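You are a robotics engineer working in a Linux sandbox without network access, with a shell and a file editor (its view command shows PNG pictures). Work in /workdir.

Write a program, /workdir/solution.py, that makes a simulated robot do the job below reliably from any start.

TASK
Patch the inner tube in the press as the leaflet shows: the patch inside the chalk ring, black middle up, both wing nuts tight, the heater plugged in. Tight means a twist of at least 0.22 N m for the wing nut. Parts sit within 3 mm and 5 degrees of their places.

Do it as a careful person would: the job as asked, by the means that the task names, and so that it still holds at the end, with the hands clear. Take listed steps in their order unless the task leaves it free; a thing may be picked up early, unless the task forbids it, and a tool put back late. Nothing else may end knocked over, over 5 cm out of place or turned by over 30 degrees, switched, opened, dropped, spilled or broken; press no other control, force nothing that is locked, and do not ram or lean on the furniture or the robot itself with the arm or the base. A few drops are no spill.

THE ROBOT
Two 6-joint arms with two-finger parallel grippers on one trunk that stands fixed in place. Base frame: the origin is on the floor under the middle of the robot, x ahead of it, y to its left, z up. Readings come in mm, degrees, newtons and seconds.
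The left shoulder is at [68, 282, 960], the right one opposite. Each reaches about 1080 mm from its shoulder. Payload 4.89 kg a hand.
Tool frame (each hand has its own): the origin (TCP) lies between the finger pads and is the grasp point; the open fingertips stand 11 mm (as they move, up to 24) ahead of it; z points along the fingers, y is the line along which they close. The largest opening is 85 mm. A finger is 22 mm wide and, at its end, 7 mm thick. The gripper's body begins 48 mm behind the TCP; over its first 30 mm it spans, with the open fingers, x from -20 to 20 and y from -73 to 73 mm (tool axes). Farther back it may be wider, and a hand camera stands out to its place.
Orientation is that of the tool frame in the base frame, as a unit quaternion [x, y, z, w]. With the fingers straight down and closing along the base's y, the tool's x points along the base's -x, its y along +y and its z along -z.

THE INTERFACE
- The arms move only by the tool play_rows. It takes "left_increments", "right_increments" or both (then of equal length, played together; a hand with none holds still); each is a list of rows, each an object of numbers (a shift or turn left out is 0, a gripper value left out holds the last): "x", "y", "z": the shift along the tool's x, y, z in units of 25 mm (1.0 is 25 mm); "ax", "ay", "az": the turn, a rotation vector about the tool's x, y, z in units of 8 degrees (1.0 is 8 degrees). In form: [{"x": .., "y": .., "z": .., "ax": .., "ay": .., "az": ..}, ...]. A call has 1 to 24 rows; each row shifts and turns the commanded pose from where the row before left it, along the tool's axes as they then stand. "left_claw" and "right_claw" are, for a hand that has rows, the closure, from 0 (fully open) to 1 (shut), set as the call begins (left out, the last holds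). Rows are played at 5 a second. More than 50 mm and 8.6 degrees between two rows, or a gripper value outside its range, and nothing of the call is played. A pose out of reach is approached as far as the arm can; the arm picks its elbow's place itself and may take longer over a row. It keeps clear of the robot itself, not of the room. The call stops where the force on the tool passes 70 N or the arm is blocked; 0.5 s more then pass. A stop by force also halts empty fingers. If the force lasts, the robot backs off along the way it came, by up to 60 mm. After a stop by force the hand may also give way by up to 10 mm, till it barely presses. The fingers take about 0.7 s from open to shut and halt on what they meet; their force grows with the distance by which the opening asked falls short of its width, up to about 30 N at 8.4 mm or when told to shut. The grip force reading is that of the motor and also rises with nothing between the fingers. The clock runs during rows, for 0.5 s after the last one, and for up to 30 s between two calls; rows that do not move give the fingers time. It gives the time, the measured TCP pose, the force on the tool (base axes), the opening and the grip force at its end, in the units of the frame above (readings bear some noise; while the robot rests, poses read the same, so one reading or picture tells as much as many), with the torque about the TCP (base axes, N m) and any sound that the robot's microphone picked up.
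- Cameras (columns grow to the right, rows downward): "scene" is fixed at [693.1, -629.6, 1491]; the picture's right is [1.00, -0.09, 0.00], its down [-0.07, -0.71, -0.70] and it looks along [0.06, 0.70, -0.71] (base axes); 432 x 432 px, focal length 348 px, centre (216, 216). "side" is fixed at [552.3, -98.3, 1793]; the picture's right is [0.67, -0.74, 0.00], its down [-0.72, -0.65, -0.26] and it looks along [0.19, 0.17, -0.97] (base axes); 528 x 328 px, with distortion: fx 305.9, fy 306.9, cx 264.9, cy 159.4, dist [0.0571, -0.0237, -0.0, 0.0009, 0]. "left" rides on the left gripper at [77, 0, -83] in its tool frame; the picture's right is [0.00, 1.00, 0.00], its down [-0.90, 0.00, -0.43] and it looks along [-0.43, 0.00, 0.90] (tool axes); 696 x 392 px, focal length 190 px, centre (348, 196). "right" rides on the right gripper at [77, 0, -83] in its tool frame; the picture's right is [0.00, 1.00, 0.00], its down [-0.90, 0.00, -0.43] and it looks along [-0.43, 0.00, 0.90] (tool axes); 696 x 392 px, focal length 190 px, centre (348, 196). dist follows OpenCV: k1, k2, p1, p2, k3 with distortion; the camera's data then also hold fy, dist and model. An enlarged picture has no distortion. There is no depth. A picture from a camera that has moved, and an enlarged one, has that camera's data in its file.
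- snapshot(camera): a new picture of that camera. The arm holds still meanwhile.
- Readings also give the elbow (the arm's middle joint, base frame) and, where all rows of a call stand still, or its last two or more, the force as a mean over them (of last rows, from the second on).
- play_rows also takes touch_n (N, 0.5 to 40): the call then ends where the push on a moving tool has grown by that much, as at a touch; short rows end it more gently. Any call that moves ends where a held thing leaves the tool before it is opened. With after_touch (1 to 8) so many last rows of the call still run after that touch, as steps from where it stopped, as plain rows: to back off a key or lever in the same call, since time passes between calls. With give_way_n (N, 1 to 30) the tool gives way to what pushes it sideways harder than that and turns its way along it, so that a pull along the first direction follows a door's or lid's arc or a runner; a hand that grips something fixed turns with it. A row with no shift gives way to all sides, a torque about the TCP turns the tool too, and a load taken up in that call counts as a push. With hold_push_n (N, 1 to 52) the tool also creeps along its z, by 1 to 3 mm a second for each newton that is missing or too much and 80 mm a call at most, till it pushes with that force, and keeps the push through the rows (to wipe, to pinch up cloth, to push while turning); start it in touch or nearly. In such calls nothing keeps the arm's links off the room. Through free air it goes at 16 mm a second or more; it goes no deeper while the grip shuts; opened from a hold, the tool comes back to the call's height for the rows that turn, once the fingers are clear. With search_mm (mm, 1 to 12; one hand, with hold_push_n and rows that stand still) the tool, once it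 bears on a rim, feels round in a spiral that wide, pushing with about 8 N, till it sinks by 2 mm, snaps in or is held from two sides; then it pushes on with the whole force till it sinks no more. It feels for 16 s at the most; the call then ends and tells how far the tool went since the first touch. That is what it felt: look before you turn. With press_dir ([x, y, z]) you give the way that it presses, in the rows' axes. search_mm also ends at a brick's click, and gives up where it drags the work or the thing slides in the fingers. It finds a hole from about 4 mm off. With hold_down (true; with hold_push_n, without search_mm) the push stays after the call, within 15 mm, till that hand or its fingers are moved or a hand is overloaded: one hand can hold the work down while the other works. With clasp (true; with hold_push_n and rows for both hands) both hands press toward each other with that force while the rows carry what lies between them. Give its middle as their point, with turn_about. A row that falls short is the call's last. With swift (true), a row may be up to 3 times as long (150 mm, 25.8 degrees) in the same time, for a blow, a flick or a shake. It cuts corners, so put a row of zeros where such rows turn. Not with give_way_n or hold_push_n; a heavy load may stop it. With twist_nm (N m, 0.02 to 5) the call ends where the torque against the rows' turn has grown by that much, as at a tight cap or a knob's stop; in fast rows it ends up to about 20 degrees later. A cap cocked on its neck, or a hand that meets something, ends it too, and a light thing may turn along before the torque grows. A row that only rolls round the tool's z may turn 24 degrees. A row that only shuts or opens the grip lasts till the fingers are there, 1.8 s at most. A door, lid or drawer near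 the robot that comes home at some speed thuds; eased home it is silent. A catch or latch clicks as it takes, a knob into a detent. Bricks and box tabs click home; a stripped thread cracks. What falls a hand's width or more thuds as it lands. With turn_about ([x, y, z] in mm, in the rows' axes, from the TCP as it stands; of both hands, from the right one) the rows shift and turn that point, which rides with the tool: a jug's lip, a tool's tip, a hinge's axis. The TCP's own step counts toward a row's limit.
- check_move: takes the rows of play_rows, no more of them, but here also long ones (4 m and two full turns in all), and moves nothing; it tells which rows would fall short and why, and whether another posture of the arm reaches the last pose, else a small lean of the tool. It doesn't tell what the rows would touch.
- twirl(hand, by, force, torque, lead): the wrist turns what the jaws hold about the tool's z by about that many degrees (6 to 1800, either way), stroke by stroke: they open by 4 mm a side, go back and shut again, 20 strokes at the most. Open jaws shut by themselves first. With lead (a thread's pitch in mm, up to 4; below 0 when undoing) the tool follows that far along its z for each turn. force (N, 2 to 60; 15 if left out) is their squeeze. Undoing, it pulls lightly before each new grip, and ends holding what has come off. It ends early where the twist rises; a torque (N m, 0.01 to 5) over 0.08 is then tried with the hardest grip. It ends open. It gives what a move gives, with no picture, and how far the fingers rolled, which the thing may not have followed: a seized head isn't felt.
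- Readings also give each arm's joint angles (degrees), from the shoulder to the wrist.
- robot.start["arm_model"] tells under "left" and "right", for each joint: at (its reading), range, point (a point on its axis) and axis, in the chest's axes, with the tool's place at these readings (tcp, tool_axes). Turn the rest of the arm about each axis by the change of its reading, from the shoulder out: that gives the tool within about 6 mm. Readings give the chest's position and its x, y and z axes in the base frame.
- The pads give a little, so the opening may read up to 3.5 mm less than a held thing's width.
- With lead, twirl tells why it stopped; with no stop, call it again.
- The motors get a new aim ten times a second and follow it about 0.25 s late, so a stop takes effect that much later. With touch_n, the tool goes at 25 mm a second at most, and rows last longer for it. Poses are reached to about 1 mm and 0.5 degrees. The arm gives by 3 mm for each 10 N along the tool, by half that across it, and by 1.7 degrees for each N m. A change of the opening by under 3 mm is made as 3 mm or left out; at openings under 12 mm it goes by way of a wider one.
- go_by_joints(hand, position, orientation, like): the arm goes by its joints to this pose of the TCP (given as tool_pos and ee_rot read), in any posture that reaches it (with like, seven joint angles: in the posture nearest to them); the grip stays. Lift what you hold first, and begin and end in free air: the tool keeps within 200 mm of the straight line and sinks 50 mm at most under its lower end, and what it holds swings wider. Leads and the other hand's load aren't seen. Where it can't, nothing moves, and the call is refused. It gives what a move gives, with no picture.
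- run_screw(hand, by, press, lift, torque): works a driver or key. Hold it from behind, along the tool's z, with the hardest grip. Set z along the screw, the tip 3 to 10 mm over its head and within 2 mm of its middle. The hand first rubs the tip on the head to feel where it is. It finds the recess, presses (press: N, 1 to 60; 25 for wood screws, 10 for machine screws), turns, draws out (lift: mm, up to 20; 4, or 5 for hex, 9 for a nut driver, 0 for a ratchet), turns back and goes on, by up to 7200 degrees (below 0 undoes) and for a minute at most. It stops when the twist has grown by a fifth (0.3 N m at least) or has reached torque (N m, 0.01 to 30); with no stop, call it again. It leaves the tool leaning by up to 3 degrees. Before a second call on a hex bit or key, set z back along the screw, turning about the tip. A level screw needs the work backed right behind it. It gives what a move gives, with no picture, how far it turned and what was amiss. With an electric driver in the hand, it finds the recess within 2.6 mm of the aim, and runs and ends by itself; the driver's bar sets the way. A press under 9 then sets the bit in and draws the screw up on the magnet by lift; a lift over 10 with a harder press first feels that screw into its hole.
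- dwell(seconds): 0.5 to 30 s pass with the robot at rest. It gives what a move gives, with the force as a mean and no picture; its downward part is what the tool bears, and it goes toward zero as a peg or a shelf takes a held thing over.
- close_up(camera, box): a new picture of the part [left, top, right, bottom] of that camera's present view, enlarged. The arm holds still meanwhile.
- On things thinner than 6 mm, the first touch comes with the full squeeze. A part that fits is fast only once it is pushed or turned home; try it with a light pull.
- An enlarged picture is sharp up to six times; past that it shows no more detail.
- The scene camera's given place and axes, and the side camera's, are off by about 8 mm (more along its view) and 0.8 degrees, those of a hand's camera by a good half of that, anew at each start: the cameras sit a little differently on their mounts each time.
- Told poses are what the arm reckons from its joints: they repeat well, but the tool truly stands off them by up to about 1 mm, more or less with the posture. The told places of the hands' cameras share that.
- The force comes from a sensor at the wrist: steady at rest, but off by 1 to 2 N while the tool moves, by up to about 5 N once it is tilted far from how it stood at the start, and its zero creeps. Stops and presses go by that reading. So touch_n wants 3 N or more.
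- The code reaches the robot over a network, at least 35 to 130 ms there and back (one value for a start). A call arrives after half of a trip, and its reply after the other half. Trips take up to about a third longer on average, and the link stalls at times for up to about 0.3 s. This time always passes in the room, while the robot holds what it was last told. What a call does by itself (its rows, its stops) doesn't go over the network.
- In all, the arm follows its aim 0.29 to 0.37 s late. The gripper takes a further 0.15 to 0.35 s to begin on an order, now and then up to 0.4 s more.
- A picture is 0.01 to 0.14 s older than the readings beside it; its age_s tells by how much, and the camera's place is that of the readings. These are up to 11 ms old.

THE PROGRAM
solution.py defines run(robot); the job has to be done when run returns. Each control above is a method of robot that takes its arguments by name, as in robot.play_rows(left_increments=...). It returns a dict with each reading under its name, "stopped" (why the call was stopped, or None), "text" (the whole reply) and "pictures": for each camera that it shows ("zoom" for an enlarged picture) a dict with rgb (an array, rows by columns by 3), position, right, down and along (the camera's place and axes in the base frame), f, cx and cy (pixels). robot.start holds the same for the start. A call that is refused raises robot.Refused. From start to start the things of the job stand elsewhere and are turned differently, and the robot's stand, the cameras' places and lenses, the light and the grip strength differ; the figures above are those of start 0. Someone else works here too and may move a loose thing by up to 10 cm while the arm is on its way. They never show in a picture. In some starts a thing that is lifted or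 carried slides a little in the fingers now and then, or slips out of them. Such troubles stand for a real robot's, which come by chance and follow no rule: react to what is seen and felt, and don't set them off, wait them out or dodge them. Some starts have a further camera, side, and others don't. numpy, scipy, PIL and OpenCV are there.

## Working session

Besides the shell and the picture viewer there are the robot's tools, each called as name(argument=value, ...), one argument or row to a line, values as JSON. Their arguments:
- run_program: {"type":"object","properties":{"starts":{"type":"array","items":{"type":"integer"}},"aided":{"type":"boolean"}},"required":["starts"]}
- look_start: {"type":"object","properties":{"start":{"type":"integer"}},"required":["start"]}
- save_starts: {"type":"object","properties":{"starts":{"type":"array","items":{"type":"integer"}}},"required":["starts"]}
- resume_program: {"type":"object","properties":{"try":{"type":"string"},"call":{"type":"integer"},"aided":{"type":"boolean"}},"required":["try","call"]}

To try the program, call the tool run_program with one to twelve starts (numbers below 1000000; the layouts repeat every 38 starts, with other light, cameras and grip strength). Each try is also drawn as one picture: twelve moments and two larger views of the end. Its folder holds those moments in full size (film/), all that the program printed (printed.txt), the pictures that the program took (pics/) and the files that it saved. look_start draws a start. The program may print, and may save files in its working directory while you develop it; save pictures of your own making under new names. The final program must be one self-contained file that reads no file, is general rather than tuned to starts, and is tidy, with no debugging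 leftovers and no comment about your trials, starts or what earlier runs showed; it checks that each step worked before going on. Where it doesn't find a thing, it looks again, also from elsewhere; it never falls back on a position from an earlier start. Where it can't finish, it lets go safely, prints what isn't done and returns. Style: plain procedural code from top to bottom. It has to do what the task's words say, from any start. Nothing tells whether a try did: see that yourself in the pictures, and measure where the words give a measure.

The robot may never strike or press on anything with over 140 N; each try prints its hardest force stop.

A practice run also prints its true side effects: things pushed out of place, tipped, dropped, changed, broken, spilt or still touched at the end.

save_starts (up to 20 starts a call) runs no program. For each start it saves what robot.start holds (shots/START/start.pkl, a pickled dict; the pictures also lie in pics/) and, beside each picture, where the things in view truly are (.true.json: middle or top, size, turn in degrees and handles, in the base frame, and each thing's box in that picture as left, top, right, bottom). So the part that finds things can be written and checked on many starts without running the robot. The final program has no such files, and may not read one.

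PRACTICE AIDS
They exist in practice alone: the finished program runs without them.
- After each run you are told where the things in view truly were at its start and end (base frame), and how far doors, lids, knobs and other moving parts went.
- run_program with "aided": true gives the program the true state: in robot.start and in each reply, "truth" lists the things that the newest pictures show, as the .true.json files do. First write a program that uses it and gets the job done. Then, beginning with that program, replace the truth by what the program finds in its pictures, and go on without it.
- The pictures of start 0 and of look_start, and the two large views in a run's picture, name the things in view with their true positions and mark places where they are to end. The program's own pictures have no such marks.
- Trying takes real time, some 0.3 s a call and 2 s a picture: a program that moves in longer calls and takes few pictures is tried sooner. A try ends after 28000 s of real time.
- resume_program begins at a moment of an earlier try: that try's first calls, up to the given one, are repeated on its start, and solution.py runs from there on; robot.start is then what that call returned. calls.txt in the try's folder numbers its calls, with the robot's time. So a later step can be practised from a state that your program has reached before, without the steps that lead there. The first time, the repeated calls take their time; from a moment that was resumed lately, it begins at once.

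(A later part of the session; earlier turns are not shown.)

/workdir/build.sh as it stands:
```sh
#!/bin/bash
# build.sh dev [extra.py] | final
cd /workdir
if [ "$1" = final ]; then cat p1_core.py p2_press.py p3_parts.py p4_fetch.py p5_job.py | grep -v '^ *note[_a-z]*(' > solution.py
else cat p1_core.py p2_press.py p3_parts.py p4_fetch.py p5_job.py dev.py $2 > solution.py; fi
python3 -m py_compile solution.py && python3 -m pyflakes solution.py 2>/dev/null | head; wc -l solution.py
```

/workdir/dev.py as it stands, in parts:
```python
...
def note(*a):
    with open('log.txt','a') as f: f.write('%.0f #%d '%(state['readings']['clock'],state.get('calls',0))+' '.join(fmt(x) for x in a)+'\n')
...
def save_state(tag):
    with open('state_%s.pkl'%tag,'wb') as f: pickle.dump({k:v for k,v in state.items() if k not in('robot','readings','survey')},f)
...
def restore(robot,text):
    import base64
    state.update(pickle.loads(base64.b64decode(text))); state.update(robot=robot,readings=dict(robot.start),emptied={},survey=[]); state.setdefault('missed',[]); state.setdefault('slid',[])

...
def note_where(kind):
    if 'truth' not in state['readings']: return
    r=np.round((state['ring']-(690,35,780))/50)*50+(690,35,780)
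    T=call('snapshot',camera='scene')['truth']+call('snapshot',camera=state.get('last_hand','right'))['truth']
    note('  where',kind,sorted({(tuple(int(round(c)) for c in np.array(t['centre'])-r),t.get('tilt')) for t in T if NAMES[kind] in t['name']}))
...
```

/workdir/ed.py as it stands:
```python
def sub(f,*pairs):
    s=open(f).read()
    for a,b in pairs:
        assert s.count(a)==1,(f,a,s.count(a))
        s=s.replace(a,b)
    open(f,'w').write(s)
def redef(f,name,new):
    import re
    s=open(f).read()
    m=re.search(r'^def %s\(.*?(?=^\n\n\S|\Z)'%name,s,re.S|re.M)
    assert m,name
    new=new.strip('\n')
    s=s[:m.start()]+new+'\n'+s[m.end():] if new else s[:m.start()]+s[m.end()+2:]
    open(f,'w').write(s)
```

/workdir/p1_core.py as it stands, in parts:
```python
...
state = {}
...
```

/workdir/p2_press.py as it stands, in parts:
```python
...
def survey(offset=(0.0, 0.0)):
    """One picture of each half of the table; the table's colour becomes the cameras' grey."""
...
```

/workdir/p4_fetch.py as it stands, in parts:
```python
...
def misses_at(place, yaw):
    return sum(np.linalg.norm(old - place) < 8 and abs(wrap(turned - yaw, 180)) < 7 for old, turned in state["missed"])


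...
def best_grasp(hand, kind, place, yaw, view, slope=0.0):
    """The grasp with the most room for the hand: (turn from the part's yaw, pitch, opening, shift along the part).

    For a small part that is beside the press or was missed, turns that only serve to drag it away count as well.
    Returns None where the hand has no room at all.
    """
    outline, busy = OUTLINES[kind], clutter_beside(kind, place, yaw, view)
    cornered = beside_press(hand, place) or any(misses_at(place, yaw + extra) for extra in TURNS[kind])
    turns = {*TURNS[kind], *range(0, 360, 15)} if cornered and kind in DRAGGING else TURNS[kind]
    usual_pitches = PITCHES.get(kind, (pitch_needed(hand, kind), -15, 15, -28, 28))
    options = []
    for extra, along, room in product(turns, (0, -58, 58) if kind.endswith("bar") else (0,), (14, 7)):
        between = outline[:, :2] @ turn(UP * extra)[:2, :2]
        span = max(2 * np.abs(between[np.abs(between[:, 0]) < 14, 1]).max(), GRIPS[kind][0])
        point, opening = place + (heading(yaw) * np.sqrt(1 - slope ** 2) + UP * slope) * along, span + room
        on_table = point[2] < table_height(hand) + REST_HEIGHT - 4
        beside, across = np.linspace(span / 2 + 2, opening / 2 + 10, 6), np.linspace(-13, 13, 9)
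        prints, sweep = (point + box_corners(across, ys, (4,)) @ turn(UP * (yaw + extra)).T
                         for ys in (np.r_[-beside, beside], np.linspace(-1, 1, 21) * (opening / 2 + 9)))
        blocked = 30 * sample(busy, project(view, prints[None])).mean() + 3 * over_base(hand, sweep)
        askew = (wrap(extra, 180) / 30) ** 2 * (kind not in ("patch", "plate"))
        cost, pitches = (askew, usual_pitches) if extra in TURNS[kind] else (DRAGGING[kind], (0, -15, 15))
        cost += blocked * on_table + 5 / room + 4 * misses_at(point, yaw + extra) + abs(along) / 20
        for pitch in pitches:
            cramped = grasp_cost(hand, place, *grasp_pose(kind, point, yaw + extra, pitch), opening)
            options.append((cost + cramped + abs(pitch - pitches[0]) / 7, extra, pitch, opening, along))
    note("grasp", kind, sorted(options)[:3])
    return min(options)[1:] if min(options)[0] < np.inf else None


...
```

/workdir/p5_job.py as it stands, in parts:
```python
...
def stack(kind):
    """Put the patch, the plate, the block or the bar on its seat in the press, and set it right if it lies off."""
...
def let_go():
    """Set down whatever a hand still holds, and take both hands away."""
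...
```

```bash
cd /workdir && grep -n "STEP block" -A14 runs/099_start213/log.txt | cut -c1-260; for s in 210 211 212; do echo == $s; ls runs/099_start$s/*.pkl; grep "DROP" -A3 runs/099_start$s/log.txt | cut -c1-200; tail -3 runs/099_start$s/log.txt | cut -c1-200; done
```

```text
50:158 #100 STEP block
51-158 #100 likely block [701.9 259.4 740.0]
52-158 #100 likely block [669.4 159.4 740.0]
53-158 #100 likely block [734.4 176.9 740.0]
54-158 #100 likely block [661.9 124.4 739.9]
55-158 #100 likely block [704.4 101.9 739.9]
56-158 #100 likely block [614.4 121.9 739.9]
57-158 #100 likely block [731.9 306.9 740.0]
58-166 #103 inspect left ((0.77 block [701.4 260.6 740.0] 79.51) (0.20 block [740.6 229.5 740.0] 24.35))
59-166 #103 grasp block ((0.63 0 0 68.00 0) (0.68 180 0 68.00 0) (0.99 0 0 61.00 0))
60-171 #105 hover block 0.86 [701.3 260.4 740.0] [-0.06 -0.23 -0.00] 0.07
61-178 #110 reached [-0.31 0.32 0.17] [-0.00 0.00 0.00] [0.20 -0.50 1.10]
62-180 #111 gripped block 54.00 [34.8] [-0.31 0.22 0.17] [1.00 -0.70 0.90]
63-182 #112 stopped stopped in row 7 (left hand): the held thing left the tool; the commanded pose is now the  [723.4 191.9 821.4] [0.20 -0.90 0.60]
64-190 #116 placed block (0.00 0.00) [0.00 0.00 0.00]
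== 210
runs/099_start210/fits.pkl
runs/099_start210/state_119.pkl
runs/099_start210/state_end.pkl
runs/099_start210/views.pkl
188 #116 DROP bar [-17.0 -7.2 125.1]
190 #119   where bar (((-43 -67 0) 149))
194 #122 placed bar (0.00 0.32) [-58.5 -60.0 -0.00]
194 #123   stack  patch(0,0,1) t0 plate(0,0,7) t0 block(0,0,33) t0
    raise Trouble(f"the {kind} was not found")
<run_path>.Trouble: the bar was not found

== 211
runs/099_start211/fits.pkl
runs/099_start211/state_121.pkl
runs/099_start211/state_end.pkl
runs/099_start211/views.pkl
194 #118 DROP bar [-12.4 -72.3 125.7]
195 #121   where bar (((-5 -80 7) 1))
200 #125 placed bar (0.00 0.32) [-6.9 -58.0 -0.00]
200 #126   stack  patch(1,0,1) t0 plate(1,0,7) t0 block(1,0,33) t0
    raise Trouble(f"the {kind} was not found")
<run_path>.Trouble: the bar was not found

== 212
runs/099_start212/fits.pkl
runs/099_start212/state_116.pkl
runs/099_start212/state_167.pkl
runs/099_start212/state_205.pkl
runs/099_start212/state_end.pkl
runs/099_start212/views.pkl
177 #113 DROP bar [-24.4 -70.4 125.3]
179 #116   where bar (((-81 -98 -28) 158))
185 #120 placed bar (0.00 0.25) [-85.0 -73.1 0.00]
185 #121   stack  patch(1,0,1) t0 plate(0,1,7) t0 block(0,0,33) t0
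--
273 #164 DROP bar [-75.4 -95.2 125.7]
274 #167   where bar (((-89 -107 -35) 0))
280 #171 placed bar (0.00 0.22) [-92.2 -74.1 0.00]
280 #172   stack  patch(1,0,1) t0 plate(0,1,7) t0 block(0,0,33) t0
--
334 #202 DROP bar [-15.7 -17.0 124.7]
336 #205   where bar (((75 -84 -9) 157))
340 #209 placed bar (0.00 0.14) [66.9 -67.5 0.00]
340 #210   stack  patch(1,0,1) t0 plate(0,1,7) t0 block(1,0,33) t0
    raise Trouble(f"the {kind} was not found")
<run_path>.Trouble: the bar was not found
```

View /workdir/runs/099_start213/film.png

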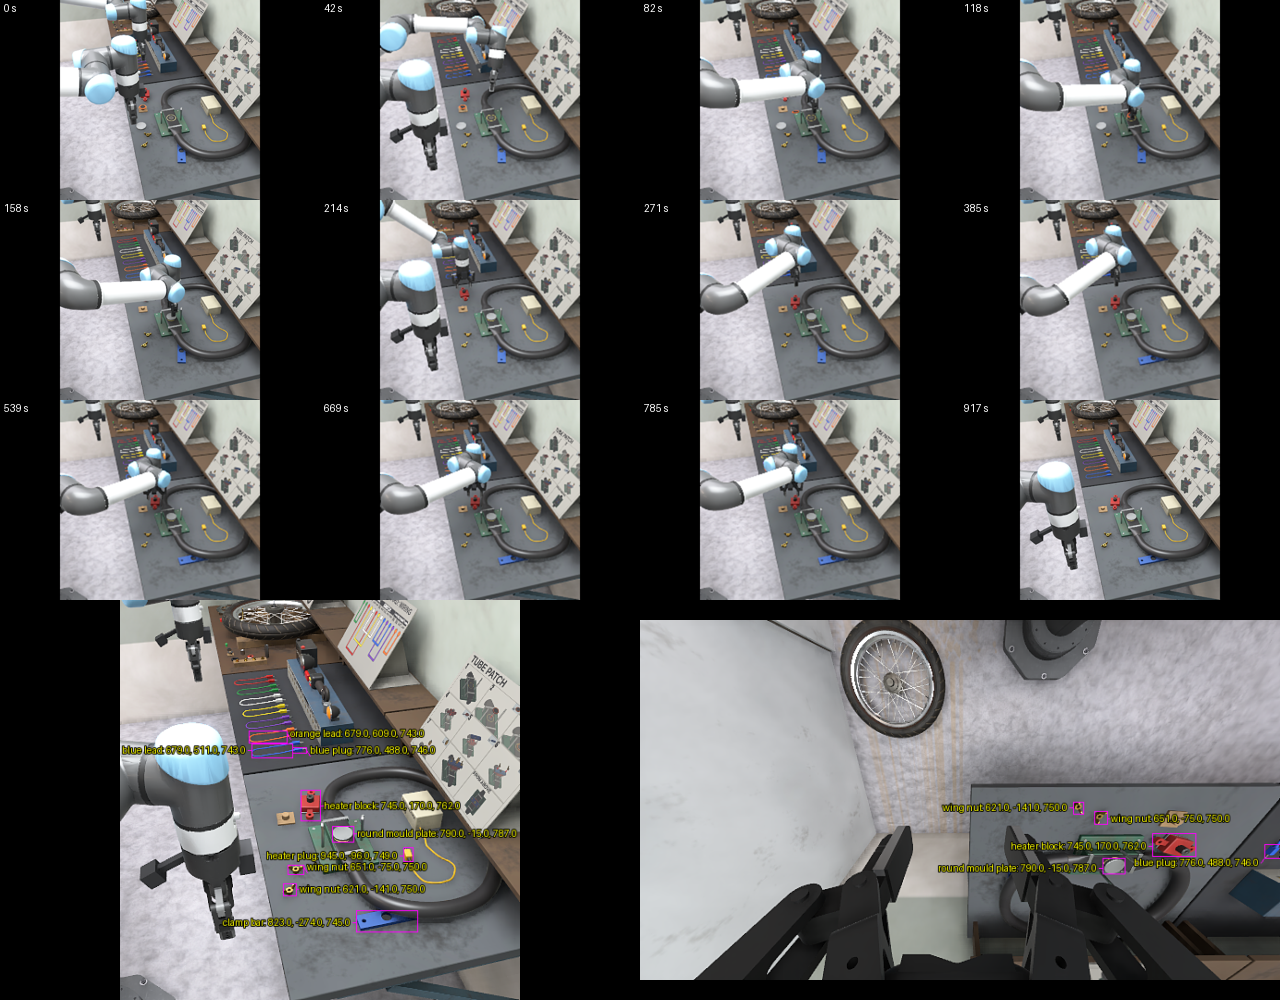

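```bash
cd /workdir && sed -n 64,110p runs/099_start213/log.txt | cut -c1-220; sed -n 110,140p runs/099_start213/calls.txt | cut -c1-100
```

```text
190 #116 placed block (0.00 0.00) [0.00 0.00 0.00]
190 #117   stack  patch(0,-1,1) t0 plate(0,0,7) t0
190 #117 likely block [669.4 159.4 740.0]
190 #117 likely block [734.4 176.9 740.0]
190 #117 likely block [661.9 124.4 739.9]
190 #117 likely block [704.4 101.9 739.9]
190 #117 likely block [614.4 121.9 739.9]
190 #117 likely block [731.9 306.9 740.0]
202 #120 inspect right ((0.83 block [696.7 265.4 739.9] 88.64) (0.19 block [745.6 193.0 739.9] 160.37))
209 #123 inspect left ((0.77 block [696.9 265.2 740.0] 88.55) (0.20 block [740.6 285.8 740.0] 141.45))
209 #123 grasp block ((0.66 180 0 68.00 0) (0.66 0 0 68.00 0) (1.01 180 0 61.00 0))
214 #125 hover block 0.86 [697.1 265.6 740.0] [0.20 0.31 -0.00] 0.05
222 #130 reached [0.26 0.14 0.17] [-0.00 0.00 0.00] [-0.40 -0.20 0.40]
224 #131 gripped block 54.00 [34.6] [0.06 0.14 0.17] [-0.80 -0.60 1.60]
226 #132 stopped stopped in row 9 (left hand): the held thing left the tool; the commanded pose is now the  [737.9 146.1 821.4] [-0.60 -0.50 0.90]
233 #134 stopped touch [697.0 265.9 763.9] [-0.20 -0.50 1.70]
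236 #136 likely block [669.4 159.4 740.0]
236 #136 likely block [734.4 176.9 740.0]
236 #136 likely block [661.9 124.4 739.9]
236 #136 likely block [704.4 101.9 739.9]
236 #136 likely block [614.4 121.9 739.9]
236 #136 likely block [731.9 306.9 740.0]
242 #138 inspect left ((0.58 block [745.2 169.9 740.0] 75.07) (0.25 block [790.2 178.3 740.0] 125.11))
250 #141 inspect right ((0.83 block [744.8 169.8 739.9] 75.18) (0.30 block [780.3 138.8 739.9] 23.45))
250 #141 grasp block ((6.26 0 0 61.00 0) (6.58 180 0 61.00 0) (7.06 0 0 68.00 0))
254 #143 hover block 0.82 [744.7 169.2 739.9] [-0.04 -0.63 -0.00] 0.01
263 #148 reached [-0.51 1.12 22.8] [-18.8 5.2 0.00] [-2.20 1.00 1.60]
263 #148 gripped block 61.20 [0.00] [-0.51 1.12 22.8] [-2.20 1.00 1.60]
265 #150 likely block [669.4 159.4 740.0]
265 #150 likely block [661.9 124.4 739.9]
265 #150 likely block [704.4 101.9 739.9]
265 #150 likely block [614.4 121.9 739.9]
265 #150 likely block [731.9 306.9 740.0]
271 #152 inspect right ((0.84 block [745.0 169.6 739.9] 75.21) (0.29 block [780.3 138.6 739.9] 23.51))
271 #152 grasp block ((9.85 0 0 61.00 0) (10.16 180 0 61.00 0) (10.40 0 0 68.00 0))
275 #154 hover block 0.82 [744.7 169.1 739.9] [-0.30 -0.45 -0.00] -0.02
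286 #161 reached [1.13 -0.40 23.2] [-18.8 5.2 0.00] [-1.70 0.50 1.70]
286 #161 gripped block 61.60 [0.00] [1.13 -0.40 23.2] [-1.70 0.50 1.70]
288 #163 likely block [669.4 159.4 740.0]
288 #163 likely block [661.9 124.4 739.9]
288 #163 likely block [704.4 101.9 739.9]
288 #163 likely block [614.4 121.9 739.9]
288 #163 likely block [731.9 306.9 740.0]
294 #165 inspect right ((0.83 block [744.7 169.9 739.9] 75.24) (0.28 block [780.3 138.5 739.9] 22.98))
294 #165 grasp block ((14.44 0 0 61.00 0) (14.75 180 0 61.00 0) (14.96 0 0 68.00 0))
298 #167 hover block 0.82 [744.7 169.2 739.9] [-0.02 -0.72 -0.00] -0.00
309 #174 reached [0.60 0.40 22.4] [-18.8 5.2 0.00] [-2.20 0.60 1.50]
110 178.3 s play_rows
111 180.5 s play_rows
112 182.4 s play_rows
113 184.1 s play_rows
114 185.8 s play_rows
115 189.6 s play_rows
116 189.6 s close_up
117 190.9 s snapshot
118 197.2 s play_rows
119 201.5 s play_rows
120 201.6 s close_up
121 206.6 s play_rows
122 209.3 s play_rows
123 209.4 s close_up
124 214.3 s play_rows
125 214.4 s close_up
126 215.4 s play_rows
127 216.5 s play_rows
128 217.4 s play_rows
129 218.3 s play_rows
130 221.6 s play_rows
131 223.6 s play_rows
132 226.4 s play_rows
133 229.9 s play_rows
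134 233.4 s play_rows
135 234.8 s play_rows
136 236.1 s play_rows
137 242.1 s play_rows
138 242.1 s close_up
139 245.2 s play_rows
140 249.6 s play_rows
```

```bash
cd /workdir && sed -n 1,215p p5_job.py
```

```text
# ---------------------------------------------------------------- the stack

NUDGES = [np.zeros(3)] + list(ring_points(1.3, 4)) + list(ring_points(2.4, 6, 30, 390))
# heights over its seat between which a part is pushed down the studs, and below which it counts as seated
PUSHING = {"block": (1.0, 38.0), "bar": (1.0, 20.5), "nut": (-2.5, 5.0)}
SEATED = {"patch": 2.5, "plate": 10.0, "block": 2.5, "bar": 2.5, "nut": 1.0}


def circle(hand):
    """Circle under the present push, so that a nut that is caught on the stud's chamfer drops onto the thread."""
    steps = np.diff([np.zeros(3), *ring_points(1.3, 12), np.zeros(3)], axis=0)
    play(hand, [row(tool(hand)[1].T @ step) for step in steps] + [row()] * 2)


def sink(hand, kind, place, axes):
    """Lower the tool to place; on the studs, push gently and yield sideways to what rubs. Returns the height left."""
    low, high = PUSHING.get(kind, (0.0, 0.0))
    play(hand, [row()] * 2)
    free = reading(hand, "wrist_force")
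    move(hand, place - UP * 4, axes, step=2.5, touch_n=4.0)
    for _ in range(12):
        gap = tool(hand)[0][2] - place[2]
        if not low < gap < high:
            break
        shift(hand, vec(*np.clip((reading(hand, "wrist_force") - free)[:2] / 8, -0.7, 0.7), -1.2), rest=2)
        note("yield", gap, reading(hand, "wrist_force") - free)
        if reading(hand, "wrist_force")[2] - free[2] > 7:
            if kind == "nut":
                circle(hand)
                note("circled", tool(hand)[0][2] - place[2], reading(hand, "wrist_force") - free)
            if reading(hand, "wrist_force")[2] - free[2] > 4:
                break
        if gap > 5:
            shift(hand, UP * -(gap + 1), step=2.0, touch_n=4.0)
    return tool(hand)[0][2] - place[2]


def lower(hand, kind, held, seat, clear):
    """Lower the held part from clear above its seat, feeling round if it catches; else put it back on the table."""
    for nudge in NUDGES:
        if kind != "plate":
            held = held_pose(hand, kind, held)
        place, axes = tool_for(held, seat + nudge, press_frame(hand))
        level = axes
        if spare_reach(hand, place + UP * clear, axes) < 1:
            axes = leaning_out(hand, place + UP * clear, yaw_and_lean(axes)[0])
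            place, axes = tool_for(held, seat + nudge, axes @ held[1])
        if not holds(hand, kind) or axes[:, 2] @ level[:, 2] < np.cos(np.radians(5)) or axes[2, 2] > -0.85:
            break
        settle(hand, place + UP * clear, axes)
        note_truth(kind, seat + nudge + UP * clear)
        gap = sink(hand, kind, place, axes)
        corner = place[2] + axes[2, 2] * finger_reach(width(hand)) - 11 * abs(axes[2, 0])
        note("lowered", kind, tool(hand)[0] - place, seat[2] - corner, reading(hand, "wrist_force"))
        if holds(hand, kind) and gap < SEATED[kind] + max(seat[2] - corner, 0):
            return True
        shift(hand, UP * (clear - gap + 2), rest=1)
    if not empty(hand, kind):
        put_back(hand, held)
    return False


def lying_on_press(hand, kind, seat):
    """Let go, and see where the part lies at its seat's level on the press: (place, yaw), or None."""
    size, straight = np.abs(OUTLINES[kind][:, :2]).max(), state["press"][hand][1]
    at, axes = grasp_pose(kind, seat, straight, pitch_needed(hand, kind))
    grip(hand, GRIPS[kind][0] + 14)
    shift(hand, UP * 35, rest=2)
    if np.linalg.norm((tool(hand)[0] - at)[:2]) > 20:
        travel(hand, *drawn_in(hand, at + UP * 60, axes), opening=85.0, rest=2)
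    view = look(hand, seat + ring_points(size + 45, 8))
    starts = [(seat, straight)] + [found[1:] for found in candidates(kind, view, seat, size + 45, 1.0, 1)]
    fits = [fit(kind, view, place, turn(UP * yaw), ON_TABLE) for place, yaw in starts]
    quality, place, frame = fits[0] if fits[0][0] > fits[1][0] - 0.1 else fits[1]
    note("placed", kind, [f[0] for f in fits], place - seat)
    note_stack()
    return (place, wrap(bearing(frame[:, 0]), 180)) if quality > 0.45 else None


def black_middle_up(hand, place):
    view = look(hand, place + ring_points(40.0, 8))
    return sample(paint("patch", view["rgb"]), project(view, (place + UP * 3 + ring_points(7.0))[None])).mean() < 0.3


def turn_over(hand, held):
    """Tip the held patch in the fingers against the near stud, then swing it over onto the table."""
    at, axes = grasp_pose("patch", on_press(hand, 18.0 - STUD_SPAN, 0.0, STUD_TOP + 6), state["press"][hand][1], 0.0)
    here, now = tool(hand)
    follow(hand, [drawn_in(hand, here + UP * 55, now), (at, axes)], step=15.0)
    settle(hand, at, axes)
    shift(hand, UP * -23, step=3.0, touch_n=10.0)
    note_where("patch")
    return swing_over(hand, held)


def stack(kind):
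    """Put the patch, the plate, the block or the bar on its seat in the press, and set it right if it lies off."""
    on_studs = kind in PUSHING
    clear = PUSHING[kind][1] + 6.5 if on_studs else 16.0
    opening, near, lying, upside_down = GRIPS[kind][0] + 14, [], None, False
    for attempt in range(10):
        if lying is None:
            hand, held = fetch(kind, "right", UP * (SEATS[kind] + clear), near)
        else:
            held = take(hand, kind, *lying, 0, pitch_needed(hand, kind), opening, on_table=False)
            shift(hand, UP * clear, rest=1)
            if held is not None and upside_down:
                near, lying = [turn_over(hand, held)], None
                continue
        seat = on_press(hand, z=SEATS[kind])
        if held is not None:
            lower(hand, kind, held, seat, clear)
        near, lying = [below(hand)], lying_on_press(hand, kind, seat)
        if lying is not None:
            upside_down = kind == "patch" and not black_middle_up(hand, lying[0])
            tolerance = 2.5 if on_studs else min(1.5 + 0.25 * attempt, 2.2)
            if np.linalg.norm(lying[0] - seat) < tolerance and not upside_down:
                return
    raise Trouble(f"the {kind} does not sit in its place")


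# ---------------------------------------------------------------- the wing nuts

THREAD_PITCH = 1.25
NUT_START = STUD_TOP - 3.6
LOOSE_TURN = 2100.0  # degrees that bring a nut from the start of its thread to just above the bar
BEARING = 0.09
TIGHT = 0.3
AROUND_WINGS = 50.0


def roll(hand, degrees, opening, sink=0.0, rest=0, **options):
    """Set the fingers, then roll the wrist clockwise as seen from above."""
    count = int(max(1, np.ceil(abs(degrees) / 23)))
    rows = [row()] + [row((0, 0, sink / count), (0, 0, degrees / count))] * count + [row()] * rest
    return play(hand, rows, opening, **options)["stopped"]


def nut_pose(nut, yaw):
    hand = nut["hand"]
    hub = on_press(hand, nut["end"] * STUD_SPAN, 0.0, nut["height"] + 6.5)
    ahead = finger_reach(GRIPS["nut"][0]) + GRIPS["nut"][2] - 6.5
    axes = leaning_out(hand, hub + UP * ahead, yaw)
    return hub - axes[:, 2] * ahead, axes


def stroke_start(nut):
    """The tool's pose with the pads beside the wings and half a turn of the wrist in hand."""
    plane = arm_plane(nut["hand"], *nut_pose(nut, 0.0))[0]
    return nut_pose(nut, plane + np.clip(90 + wrap(nut["wings"] - plane - 90, 180), 10, 170))


def wind_back(nut):
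    hand = nut["hand"]
    place, axes = stroke_start(nut)
    if np.linalg.norm(tool(hand)[0] - place) > 10:
        park(other(hand))
        travel(hand, *drawn_in(hand, place + UP * 25, axes), opening=AROUND_WINGS)
        move(hand, place, axes, step=4.0, touch_n=5.0)
    else:
        roll(hand, wrist_roll(hand, *tool(hand)) - wrist_roll(hand, place, axes), AROUND_WINGS)
    if np.linalg.norm(tool(hand)[0] - place) > 0.7:
        settle(hand, place, axes)


def count_turn(nut, degrees):
    nut["wings"] = yaw_and_lean(tool(nut["hand"])[1])[0]
    nut["turned"] += degrees
    nut["height"] = max(NUT_START - THREAD_PITCH * nut["turned"] / 360, BAR_TOP + 0.5)


def check_hold(nut):
    if not holds(nut["hand"], "nut"):
        raise Trouble("a wing nut came off its stud")


def stroke(nut, degrees=180.0):
    """Turn the nut by its hub, half a turn at the most; True if the twist rose on the way."""
    hand = nut["hand"]
    wind_back(nut)
    before = wrist_roll(hand, *tool(hand))
    stopped = roll(hand, degrees, 0.0, THREAD_PITCH * degrees / 360, twist_nm=0.15)
    note("stroke", nut["end"], nut["turned"], width(hand), reading(hand, "wrist_force"), reading(hand, "wrist_torque"), bool(stopped))
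    count_turn(nut, before - wrist_roll(hand, *tool(hand)))
    return bool(stopped)


def leave(nut):
    hand = nut["hand"]
    grip(hand, AROUND_WINGS)
    move(hand, *drawn_in(hand, tool(hand)[0] + UP * 30, tool(hand)[1]))


def takes_thread(nut):
    """Turn a nut that sits on the end of its stud till its thread holds against a light pull."""
    hand = nut["hand"]
    for _ in range(8):
        nut.update(height=NUT_START, turned=0.0)
        stroke(nut)
        if not holds(hand, "nut"):
            break
        before = tool(hand)[0][2]
        shift(hand, UP * 3, step=1.0, rest=2)
        rise = tool(hand)[0][2] - before
        note("pull", rise, reading(hand, "wrist_force"))
        shift(hand, UP * -3, step=1.0, rest=1)
        if rise < 1.7:
            return True
    leave(nut)
    return False


def start_nut(end):
```

```bash
cd /workdir && python3 - <<'E'
from ed import sub
sub('p4_fetch.py',("4 * misses_at(point, yaw + extra) + abs(along) / 20\n","4 * misses_at(point, yaw + extra)\n        cost += abs(along) / 20 + max(along * slope, 0) / 4\n"))
E
cat > mkmulti.py <<'E'
"""mkmulti.py TRY:CALL:STATEFILE:KIND ...  -> one dev solution that picks its case by the clock"""
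import sys,base64,subprocess
cases={}
for a in sys.argv[1:]:
    t,c,s,k=a.split(':')
    clock=float([l for l in open('runs/%s/calls.txt'%t) if l.split()[0]==c][0].split()[1])
    cases[clock]=(base64.b64encode(open(s if '/' in s else 'runs/%s/%s'%(t,s),'rb').read()),k)
    print(t,c,clock)
open('_exp.py','w').write('CASES=%r\n'%cases+'''
_find=find
def find(kind,*a):
    r=_find(kind,*a)
    note('FOUND',r[1],r[2]-state['ring']); note_where(kind)
    return r
def run(robot):
    text,kind=CASES[min(CASES,key=lambda c:abs(c-robot.start['clock']))]
    restore(robot,text); state['missed']=[]
    try:
        survey(); stack(kind); note('ALLDONE'); let_go()
    except Exception:
        note(traceback.format_exc()); print('CRASH',traceback.format_exc()[-300:])
    save_state('end')
''')
subprocess.run(['./build.sh','dev','_exp.py'])
E
python3 mkmulti.py 099_start213:136:state_end.pkl:block 099_start210:122:state_119.pkl:bar 099_start211:125:state_121.pkl:bar 099_start212:209:state_205.pkl:bar 087_start214:115:./state_214.pkl:bar
```

```text
1721 solution.py
099_start213 136 236.1
099_start210 122 194.0
099_start211 125 200.2
099_start212 209 340.4
087_start214 115 196.9
```

resume_program(
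  try="099_start213",
  call=136,
  aided=true,
)

```text
start 213: the program ran to its end; ended at 372 s after 78 calls; force stops 0; side effects: none; picture: runs/100_start213/film.png
truly, at the start (base frame, mm): rubber patch middle [663.0, 135.0, 761.0], turned -94.0 degrees; round mould plate middle [629.0, 0.0, 744.0], turned -140.0 degrees; heater block middle [701.0, 261.0, 762.0], turned 169.0 degrees; clamp bar middle [784.0, -217.0, 745.0], turned 164.0 degrees; wing nut middle [621.0, -141.0, 750.0], turned 29.0 degrees; wing nut middle [651.0, -75.0, 750.0], turned -19.0 degrees; heater plug middle [945.0, -96.0, 749.0], turned 81.0 degrees; patch rest middle [663.0, 135.0, 750.0], turned -94.0 degrees; blue plug middle [776.0, 488.0, 746.0], turned -90.0 degrees; blue lead middle [679.0, 511.0, 743.0]; blue plug middle [776.0, 534.0, 746.0], turned -90.0 degrees; orange plug middle [776.0, 586.0, 746.0], turned -90.0 degrees
truly, at the end (base frame, mm): rubber patch middle [790.0, -16.0, 781.0], turned -33.0 degrees; round mould plate middle [791.0, -15.0, 787.0], turned -166.0 degrees; heater block middle [790.0, -15.0, 813.0], turned 90.0 degrees; clamp bar middle [787.0, -221.0, 745.0], turned 155.0 degrees; wing nut middle [621.0, -141.0, 750.0], turned 29.0 degrees; wing nut middle [651.0, -75.0, 750.0], turned -19.0 degrees; heater plug middle [945.0, -96.0, 749.0], turned 81.0 degrees; blue lead middle [679.0, 511.0, 743.0]; orange lead middle [679.0, 609.0, 743.0]; blue plug middle [776.0, 488.0, 746.0], turned -90.0 degrees
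```

```bash
cd /workdir && grep -v likely runs/100_start213/log.txt | cut -c1-200 | head -60
```

```text
256 #520 inspect right ((0.86 block [744.8 169.7 739.9] 75.14) (0.28 block [779.8 139.5 739.9] 24.40))
256 #520 FOUND block [-45.5 184.8 -40.1]
256 #522   where block (((-45 185 -18) 0))
256 #522 grasp block ((6.63 0 0 61.00 0) (6.94 180 0 61.00 0) (7.48 0 0 68.00 0))
261 #524 hover block 0.82 [744.6 169.3 739.9] [-0.21 -0.40 -0.00] 0.08
272 #531 reached [0.77 0.40 22.8] [-18.7 5.2 0.00] [-2.30 0.40 2.10]
272 #531 gripped block 61.60 [0.00] [0.77 0.40 22.8] [-2.30 0.40 2.10]
280 #535 inspect right ((0.84 block [744.7 169.8 739.9] 75.14) (0.28 block [780.3 138.5 739.9] 23.00))
280 #535 FOUND block [-45.7 184.8 -40.1]
280 #537   where block (((-45 185 -18) 0))
280 #537 grasp block ((10.24 0 0 61.00 0) (10.55 180 0 61.00 0) (11.01 0 0 68.00 0))
284 #539 hover block 0.83 [744.7 169.3 739.9] [-0.06 -0.43 -0.00] 0.08
295 #546 reached [-0.36 0.55 22.5] [-18.7 5.2 0.00] [-2.40 0.20 1.40]
295 #546 gripped block 61.20 [0.10] [-0.36 0.55 22.5] [-2.40 0.20 1.40]
303 #550 inspect right ((0.86 block [744.9 169.7 739.9] 75.12) (0.28 block [780.3 138.9 739.9] 23.56))
303 #550 FOUND block [-45.4 184.8 -40.1]
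303 #552   where block (((-45 185 -18) 0))
303 #552 grasp block ((14.24 0 0 61.00 0) (14.56 180 0 61.00 0) (14.99 0 0 68.00 0))
303 #552 way out block [-6.5 24.1 0.00] 17.59
310 #554 reached [-0.35 -0.61 -0.43] [0.00 0.00 0.00] [-1.20 0.50 0.20]
314 #556 dragged [-6.7 23.9 0.57] 21.60 [-1.00 -0.20 -1.30]
329 #561 inspect left ((0.78 block [738.4 193.7 740.0] 76.48) (0.30 block [775.1 162.6 740.0] 23.65))
329 #561 FOUND block [-52.0 208.8 -40.0]
329 #563   where block (((-52 209 -18) 0))
329 #563 grasp block ((2.67 0 0 61.00 0) (2.71 180 0 61.00 0) (3.18 0 0 68.00 0))
334 #565 hover block 0.83 [738.2 193.3 740.0] [-0.21 -0.43 -0.00] 0.05
345 #572 reached [-0.25 -0.10 1.07] [-6.2 2.40 0.00] [-0.10 -0.20 1.00]
347 #573 gripped block 54.00 [34.4] [-0.35 -0.10 1.17] [-0.70 -0.30 1.50]
353 #577 held block 0.82 54.00 [0.55 0.49 -0.35] [0.21 -0.63 -0.12]
358 #582   truth block [0.64 0.05 -0.48] yaw 90.00 tilt 1
363 #584 stopped touch [790.3 -15.3 818.6] [-0.10 -0.90 -1.00]
363 #584 lowered block [0.37 0.30 -0.06] -7.43 [-0.10 -0.90 -1.00]
366 #587 placed block (0.80 0.80) [-0.09 -0.19 -0.00]
366 #588   stack  patch(0,-1,1) t0 plate(1,0,7) t0 block(0,0,33) t0
366 #588 ALLDONE
```

resume_program(
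  try="099_start210",
  call=122,
  aided=true,
)

```text
start 210: the program ran to its end; ended at 284 s after 45 calls; force stops 0; side effects: none; picture: runs/101_start210/film.png
truly, at the start (base frame, mm): rubber patch middle [587.0, 115.0, 761.0], turned -58.0 degrees; round mould plate middle [684.0, 71.0, 744.0], turned 0.0 degrees; heater block middle [660.0, 243.0, 762.0], turned -126.0 degrees; clamp bar middle [605.0, -115.0, 745.0], turned -27.0 degrees; wing nut middle [853.0, -267.0, 748.0], turned 32.0 degrees; wing nut middle [574.0, -319.0, 750.0], turned 70.0 degrees; heater plug middle [858.0, -195.0, 749.0], turned 87.0 degrees; patch rest middle [587.0, 115.0, 750.0], turned -58.0 degrees; heater lead middle [931.0, -201.0, 744.0]
truly, at the end (base frame, mm): rubber patch middle [740.0, -65.0, 781.0], turned -102.0 degrees; round mould plate middle [740.0, -65.0, 787.0], turned 6.0 degrees; heater block middle [741.0, -65.0, 813.0], turned -91.0 degrees; clamp bar middle [741.0, -65.0, 822.0], turned 90.0 degrees; wing nut middle [853.0, -267.0, 748.0], turned 32.0 degrees; wing nut middle [574.0, -319.0, 750.0], turned 70.0 degrees; heater plug middle [858.0, -195.0, 749.0], turned 87.0 degrees; blue lead middle [629.0, 461.0, 743.0]; orange lead middle [629.0, 559.0, 743.0]; blue plug middle [726.0, 438.0, 746.0], turned -90.0 degrees; blue plug middle [726.0, 484.0, 746.0], turned -90.0 degrees; orange plug middle [726.0, 536.0, 746.0], turned -90.0 degrees; orange plug middle [726.0, 582.0, 746.0], turned -90.0 degrees
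```

resume_program(
  try="099_start211",
  call=125,
  aided=true,
)

```text
start 211: the program ran to its end; ended at 300 s after 46 calls; force stops 0; side effects: none; picture: runs/102_start211/film.png
truly, at the start (base frame, mm): rubber patch middle [685.0, 132.0, 761.0], turned -73.0 degrees; round mould plate middle [735.0, 271.0, 744.0], turned -43.0 degrees; heater block middle [656.0, 404.0, 762.0], turned 24.0 degrees; clamp bar middle [793.0, -265.0, 745.0], turned 85.0 degrees; wing nut middle [707.0, -3.0, 750.0], turned -170.0 degrees; wing nut middle [691.0, -149.0, 750.0], turned -92.0 degrees; heater plug middle [999.0, -81.0, 749.0], turned 86.0 degrees; blue lead middle [729.0, 561.0, 743.0]; blue plug middle [826.0, 538.0, 746.0], turned -90.0 degrees; orange lead middle [729.0, 659.0, 743.0]; blue plug middle [826.0, 584.0, 746.0], turned -90.0 degrees; orange plug middle [826.0, 636.0, 746.0], turned -90.0 degrees; orange plug middle [826.0, 682.0, 746.0], turned -90.0 degrees
truly, at the end (base frame, mm): rubber patch middle [841.0, 35.0, 781.0], turned -111.0 degrees; round mould plate middle [841.0, 35.0, 787.0], turned -38.0 degrees; heater block middle [841.0, 35.0, 813.0], turned 90.0 degrees; clamp bar middle [840.0, 35.0, 822.0], turned 90.0 degrees; wing nut middle [707.0, -3.0, 750.0], turned -170.0 degrees; wing nut middle [691.0, -149.0, 750.0], turned -92.0 degrees; heater plug middle [999.0, -81.0, 749.0], turned 86.0 degrees; blue lead middle [729.0, 561.0, 743.0]
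```

resume_program(
  try="099_start212",
  call=209,
  aided=true,
)

```text
start 212: the program ran to its end; ended at 426 s after 45 calls; force stops 0; side effects: tp nut0 on the floor; picture: runs/103_start212/film.png
truly, at the start (base frame, mm): rubber patch middle [529.0, -54.0, 761.0], turned -111.0 degrees; round mould plate middle [658.0, 186.0, 744.0], turned -154.0 degrees; heater block middle [626.0, 61.0, 762.0], turned -178.0 degrees; clamp bar middle [589.0, -402.0, 745.0], turned -98.0 degrees; wing nut middle [568.0, -203.0, 750.0], turned 9.0 degrees; wing nut middle [562.0, -156.0, 750.0], turned 92.0 degrees; heater plug middle [836.0, -228.0, 749.0], turned 80.0 degrees; patch rest middle [529.0, -54.0, 750.0], turned -111.0 degrees; blue plug middle [676.0, 388.0, 746.0], turned -90.0 degrees; blue lead middle [579.0, 411.0, 743.0]
truly, at the end (base frame, mm): rubber patch middle [691.0, -115.0, 781.0], turned -131.0 degrees; round mould plate middle [690.0, -114.0, 787.0], turned 168.0 degrees; heater block middle [691.0, -115.0, 813.0], turned 90.0 degrees; clamp bar middle [690.0, -115.0, 822.0], turned 90.0 degrees; wing nut middle [592.0, 378.0, 10.0], turned -60.0 degrees; wing nut middle [552.0, -151.0, 750.0], turned 63.0 degrees; heater plug middle [837.0, -228.0, 749.0], turned 26.0 degrees; blue lead middle [579.0, 411.0, 743.0]; orange lead middle [579.0, 509.0, 743.0]; blue plug middle [676.0, 434.0, 746.0], turned -90.0 degrees; orange plug middle [676.0, 486.0, 746.0], turned -90.0 degrees; blue plug middle [676.0, 388.0, 746.0], turned -90.0 degrees; orange plug middle [676.0, 532.0, 746.0], turned -90.0 degrees; purple plug middle [676.0, 584.0, 746.0], turned -90.0 degrees
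```

resume_program(
  try="087_start214",
  call=115,
  aided=true,
)

```text
start 214: the program ran to its end; ended at 288 s after 44 calls; force stops 0; side effects: none; picture: runs/104_start214/film.png
truly, at the start (base frame, mm): rubber patch middle [602.0, 184.0, 761.0], turned -115.0 degrees; round mould plate middle [691.0, -131.0, 744.0], turned 161.0 degrees; heater block middle [678.0, 373.0, 762.0], turned 164.0 degrees; clamp bar middle [633.0, -232.0, 745.0], turned -60.0 degrees; wing nut middle [571.0, 89.0, 750.0], turned -113.0 degrees; wing nut middle [539.0, -18.0, 750.0], turned -111.0 degrees; heater plug middle [862.0, -115.0, 749.0], turned 97.0 degrees; patch rest middle [602.0, 184.0, 750.0], turned -115.0 degrees; blue lead middle [629.0, 561.0, 743.0]
truly, at the end (base frame, mm): round mould plate middle [740.0, 35.0, 787.0], turned 150.0 degrees; heater block middle [740.0, 36.0, 813.0], turned 90.0 degrees; clamp bar middle [740.0, 35.0, 822.0], turned 90.0 degrees; wing nut middle [571.0, 89.0, 750.0], turned -113.0 degrees; wing nut middle [539.0, -18.0, 750.0], turned -111.0 degrees; heater plug middle [862.0, -115.0, 749.0], turned 97.0 degrees; blue lead middle [629.0, 561.0, 743.0]; orange lead middle [629.0, 659.0, 743.0]; blue plug middle [726.0, 538.0, 746.0], turned -90.0 degrees; blue plug middle [726.0, 584.0, 746.0], turned -90.0 degrees; patch rest middle [602.0, 184.0, 750.0], turned -115.0 degrees
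```

```bash
cd /workdir && for r in 101_start210 102_start211 103_start212 104_start214; do echo == $r; grep -v "likely\|truth\|yield\|stack" runs/$r/log.txt | cut -c1-170 | head -12; done; ./build.sh dev x_drop5.py
```

```text
== 101_start210
212 #127 inspect right ((0.74 stray bar [698.1 -133.5 778.7] 175.19) (0.43 bar [704.2 -138.3 740.3] 171.51))
212 #127 FOUND stray bar [-42.3 -68.8 -1.57]
212 #129   where bar (((-43 -67 0) 149))
212 #129 grasp bar ((9.41 180 15 45.00 58) (9.82 180 15 52.00 58) (9.86 0 -15 45.00 58))
227 #132 stray gripped bar 355.19 15 [-0.93 -0.53 -7.5] 38.00
249 #139 inspect right ((0.67 bar [595.8 7.8 740.3] 174.51) (0.45 fallen bar [594.9 -2.23 740.3] 175.07))
249 #139 FOUND bar [-144.6 72.5 -39.9]
249 #141   where bar (((-144 73 -35) 180))
249 #141 grasp bar ((1.08 180 0 52.00 0) (1.43 180 0 45.00 0) (1.46 0 0 52.00 0))
253 #143 hover bar 0.77 [595.7 7.4 740.3] [-0.16 -0.35 0.00] 0.31
260 #148 reached [0.04 -1.00 0.59] [-0.00 0.00 0.00] [0.50 0.40 -0.20]
263 #149 gripped bar 38.00 [35.9] [-0.06 -0.80 0.69] [-1.30 -0.80 1.50]
== 102_start211
228 #131 inspect right ((0.76 stray bar [834.1 -45.8 784.5] 23.03) (0.31 fallen bar [814.0 -53.8 740.2] 22.18))
228 #131 FOUND stray bar [-6.0 -80.8 4.5]
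228 #133   where bar (((-5 -80 7) 1))
228 #133 grasp bar ((3.87 0 0 52.00 -58) (4.22 0 0 45.00 -58) (6.01 0 -15 52.00 -58))
244 #136 stray gripped bar 23.03 0 [-0.13 -0.05 -8.4] 38.10
265 #143 inspect right ((0.73 bar [688.7 -229.7 740.2] 23.73) (0.46 fallen bar [692.1 -234.8 740.2] 23.86))
265 #143 FOUND bar [-151.4 -264.7 -39.9]
265 #145   where bar (((-151 -264 -35) 0))
265 #145 grasp bar ((0.52 0 0 52.00 0) (0.87 0 0 45.00 0) (0.99 180 0 52.00 0))
269 #147 hover bar 0.78 [688.4 -229.5 740.2] [-0.32 0.16 0.00] -0.15
275 #151 reached [0.00 -0.06 0.54] [-0.00 -0.00 0.00] [0.10 -0.40 0.90]
277 #152 gripped bar 38.10 [43.7] [-0.10 -0.06 0.54] [-0.40 -0.40 0.60]
== 103_start212
358 #213 inspect right ((0.75 stray bar [763.4 -198.6 768.0] -1.77) (0.46 bar [761.4 -201.8 740.6] 0.67))
358 #213 FOUND stray bar [73.4 -84.2 -12.3]
358 #215   where bar (((75 -84 -9) 157))
358 #215 grasp bar ((2.84 0 -15 52.00 0) (3.20 0 -15 45.00 0) (4.38 0 -28 52.00 0))
374 #218 stray gripped bar -1.76 -15 [0.20 -0.08 -8.2] 37.80
394 #225 inspect right ((0.69 bar [532.6 -259.4 740.6] 178.21) (0.40 fallen bar [533.0 -245.0 740.6] 178.06))
394 #225 FOUND bar [-157.3 -145.0 -39.6]
394 #227   where bar ()
394 #227 grasp bar ((0.40 180 0 52.00 0) (0.76 180 0 45.00 0) (2.54 180 -15 52.00 0))
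398 #229 hover bar 0.76 [532.0 -259.4 740.6] [-0.59 0.01 -0.00] -0.36
405 #234 reached [0.19 0.53 -0.26] [-0.00 -0.00 0.00] [0.40 -0.20 0.20]
406 #235 gripped bar 37.80 [38.8] [-0.11 0.63 -0.16] [-0.50 -0.90 0.10]
== 104_start214
214 #8 inspect right ((0.75 stray bar [671.8 -5.2 766.4] 161.66) (0.51 bar [673.2 -5.9 740.1] 161.19))
214 #8 FOUND stray bar [-68.9 -41.0 -14.1]
214 #10   where bar (((-70 -39 -9) 157))
214 #10 grasp bar ((3.41 180 0 52.00 58) (3.76 180 0 45.00 58) (5.56 180 15 52.00 58))
229 #12 stopped touch [621.2 10.5 760.7] [0.20 0.40 1.20]
231 #13 stray gripped bar 341.65 0 [0.02 -0.85 -5.5] 38.00
243 #16 stopped touch [533.9 -112.7 762.9] [0.10 0.50 -2.40]
253 #20 inspect right ((0.66 bar [588.0 -131.3 740.1] 161.20) (0.40 fallen bar [591.6 -119.8 740.1] 160.90))
253 #20 FOUND bar [-152.8 -167.1 -40.5]
253 #22   where bar ()
253 #22 grasp bar ((0.52 180 0 52.00 0) (0.88 180 0 45.00 0) (0.89 0 0 52.00 0))
258 #24 hover bar 0.78 [587.7 -131.0 740.1] [-0.21 0.32 0.00] -0.02
1749 solution.py
```

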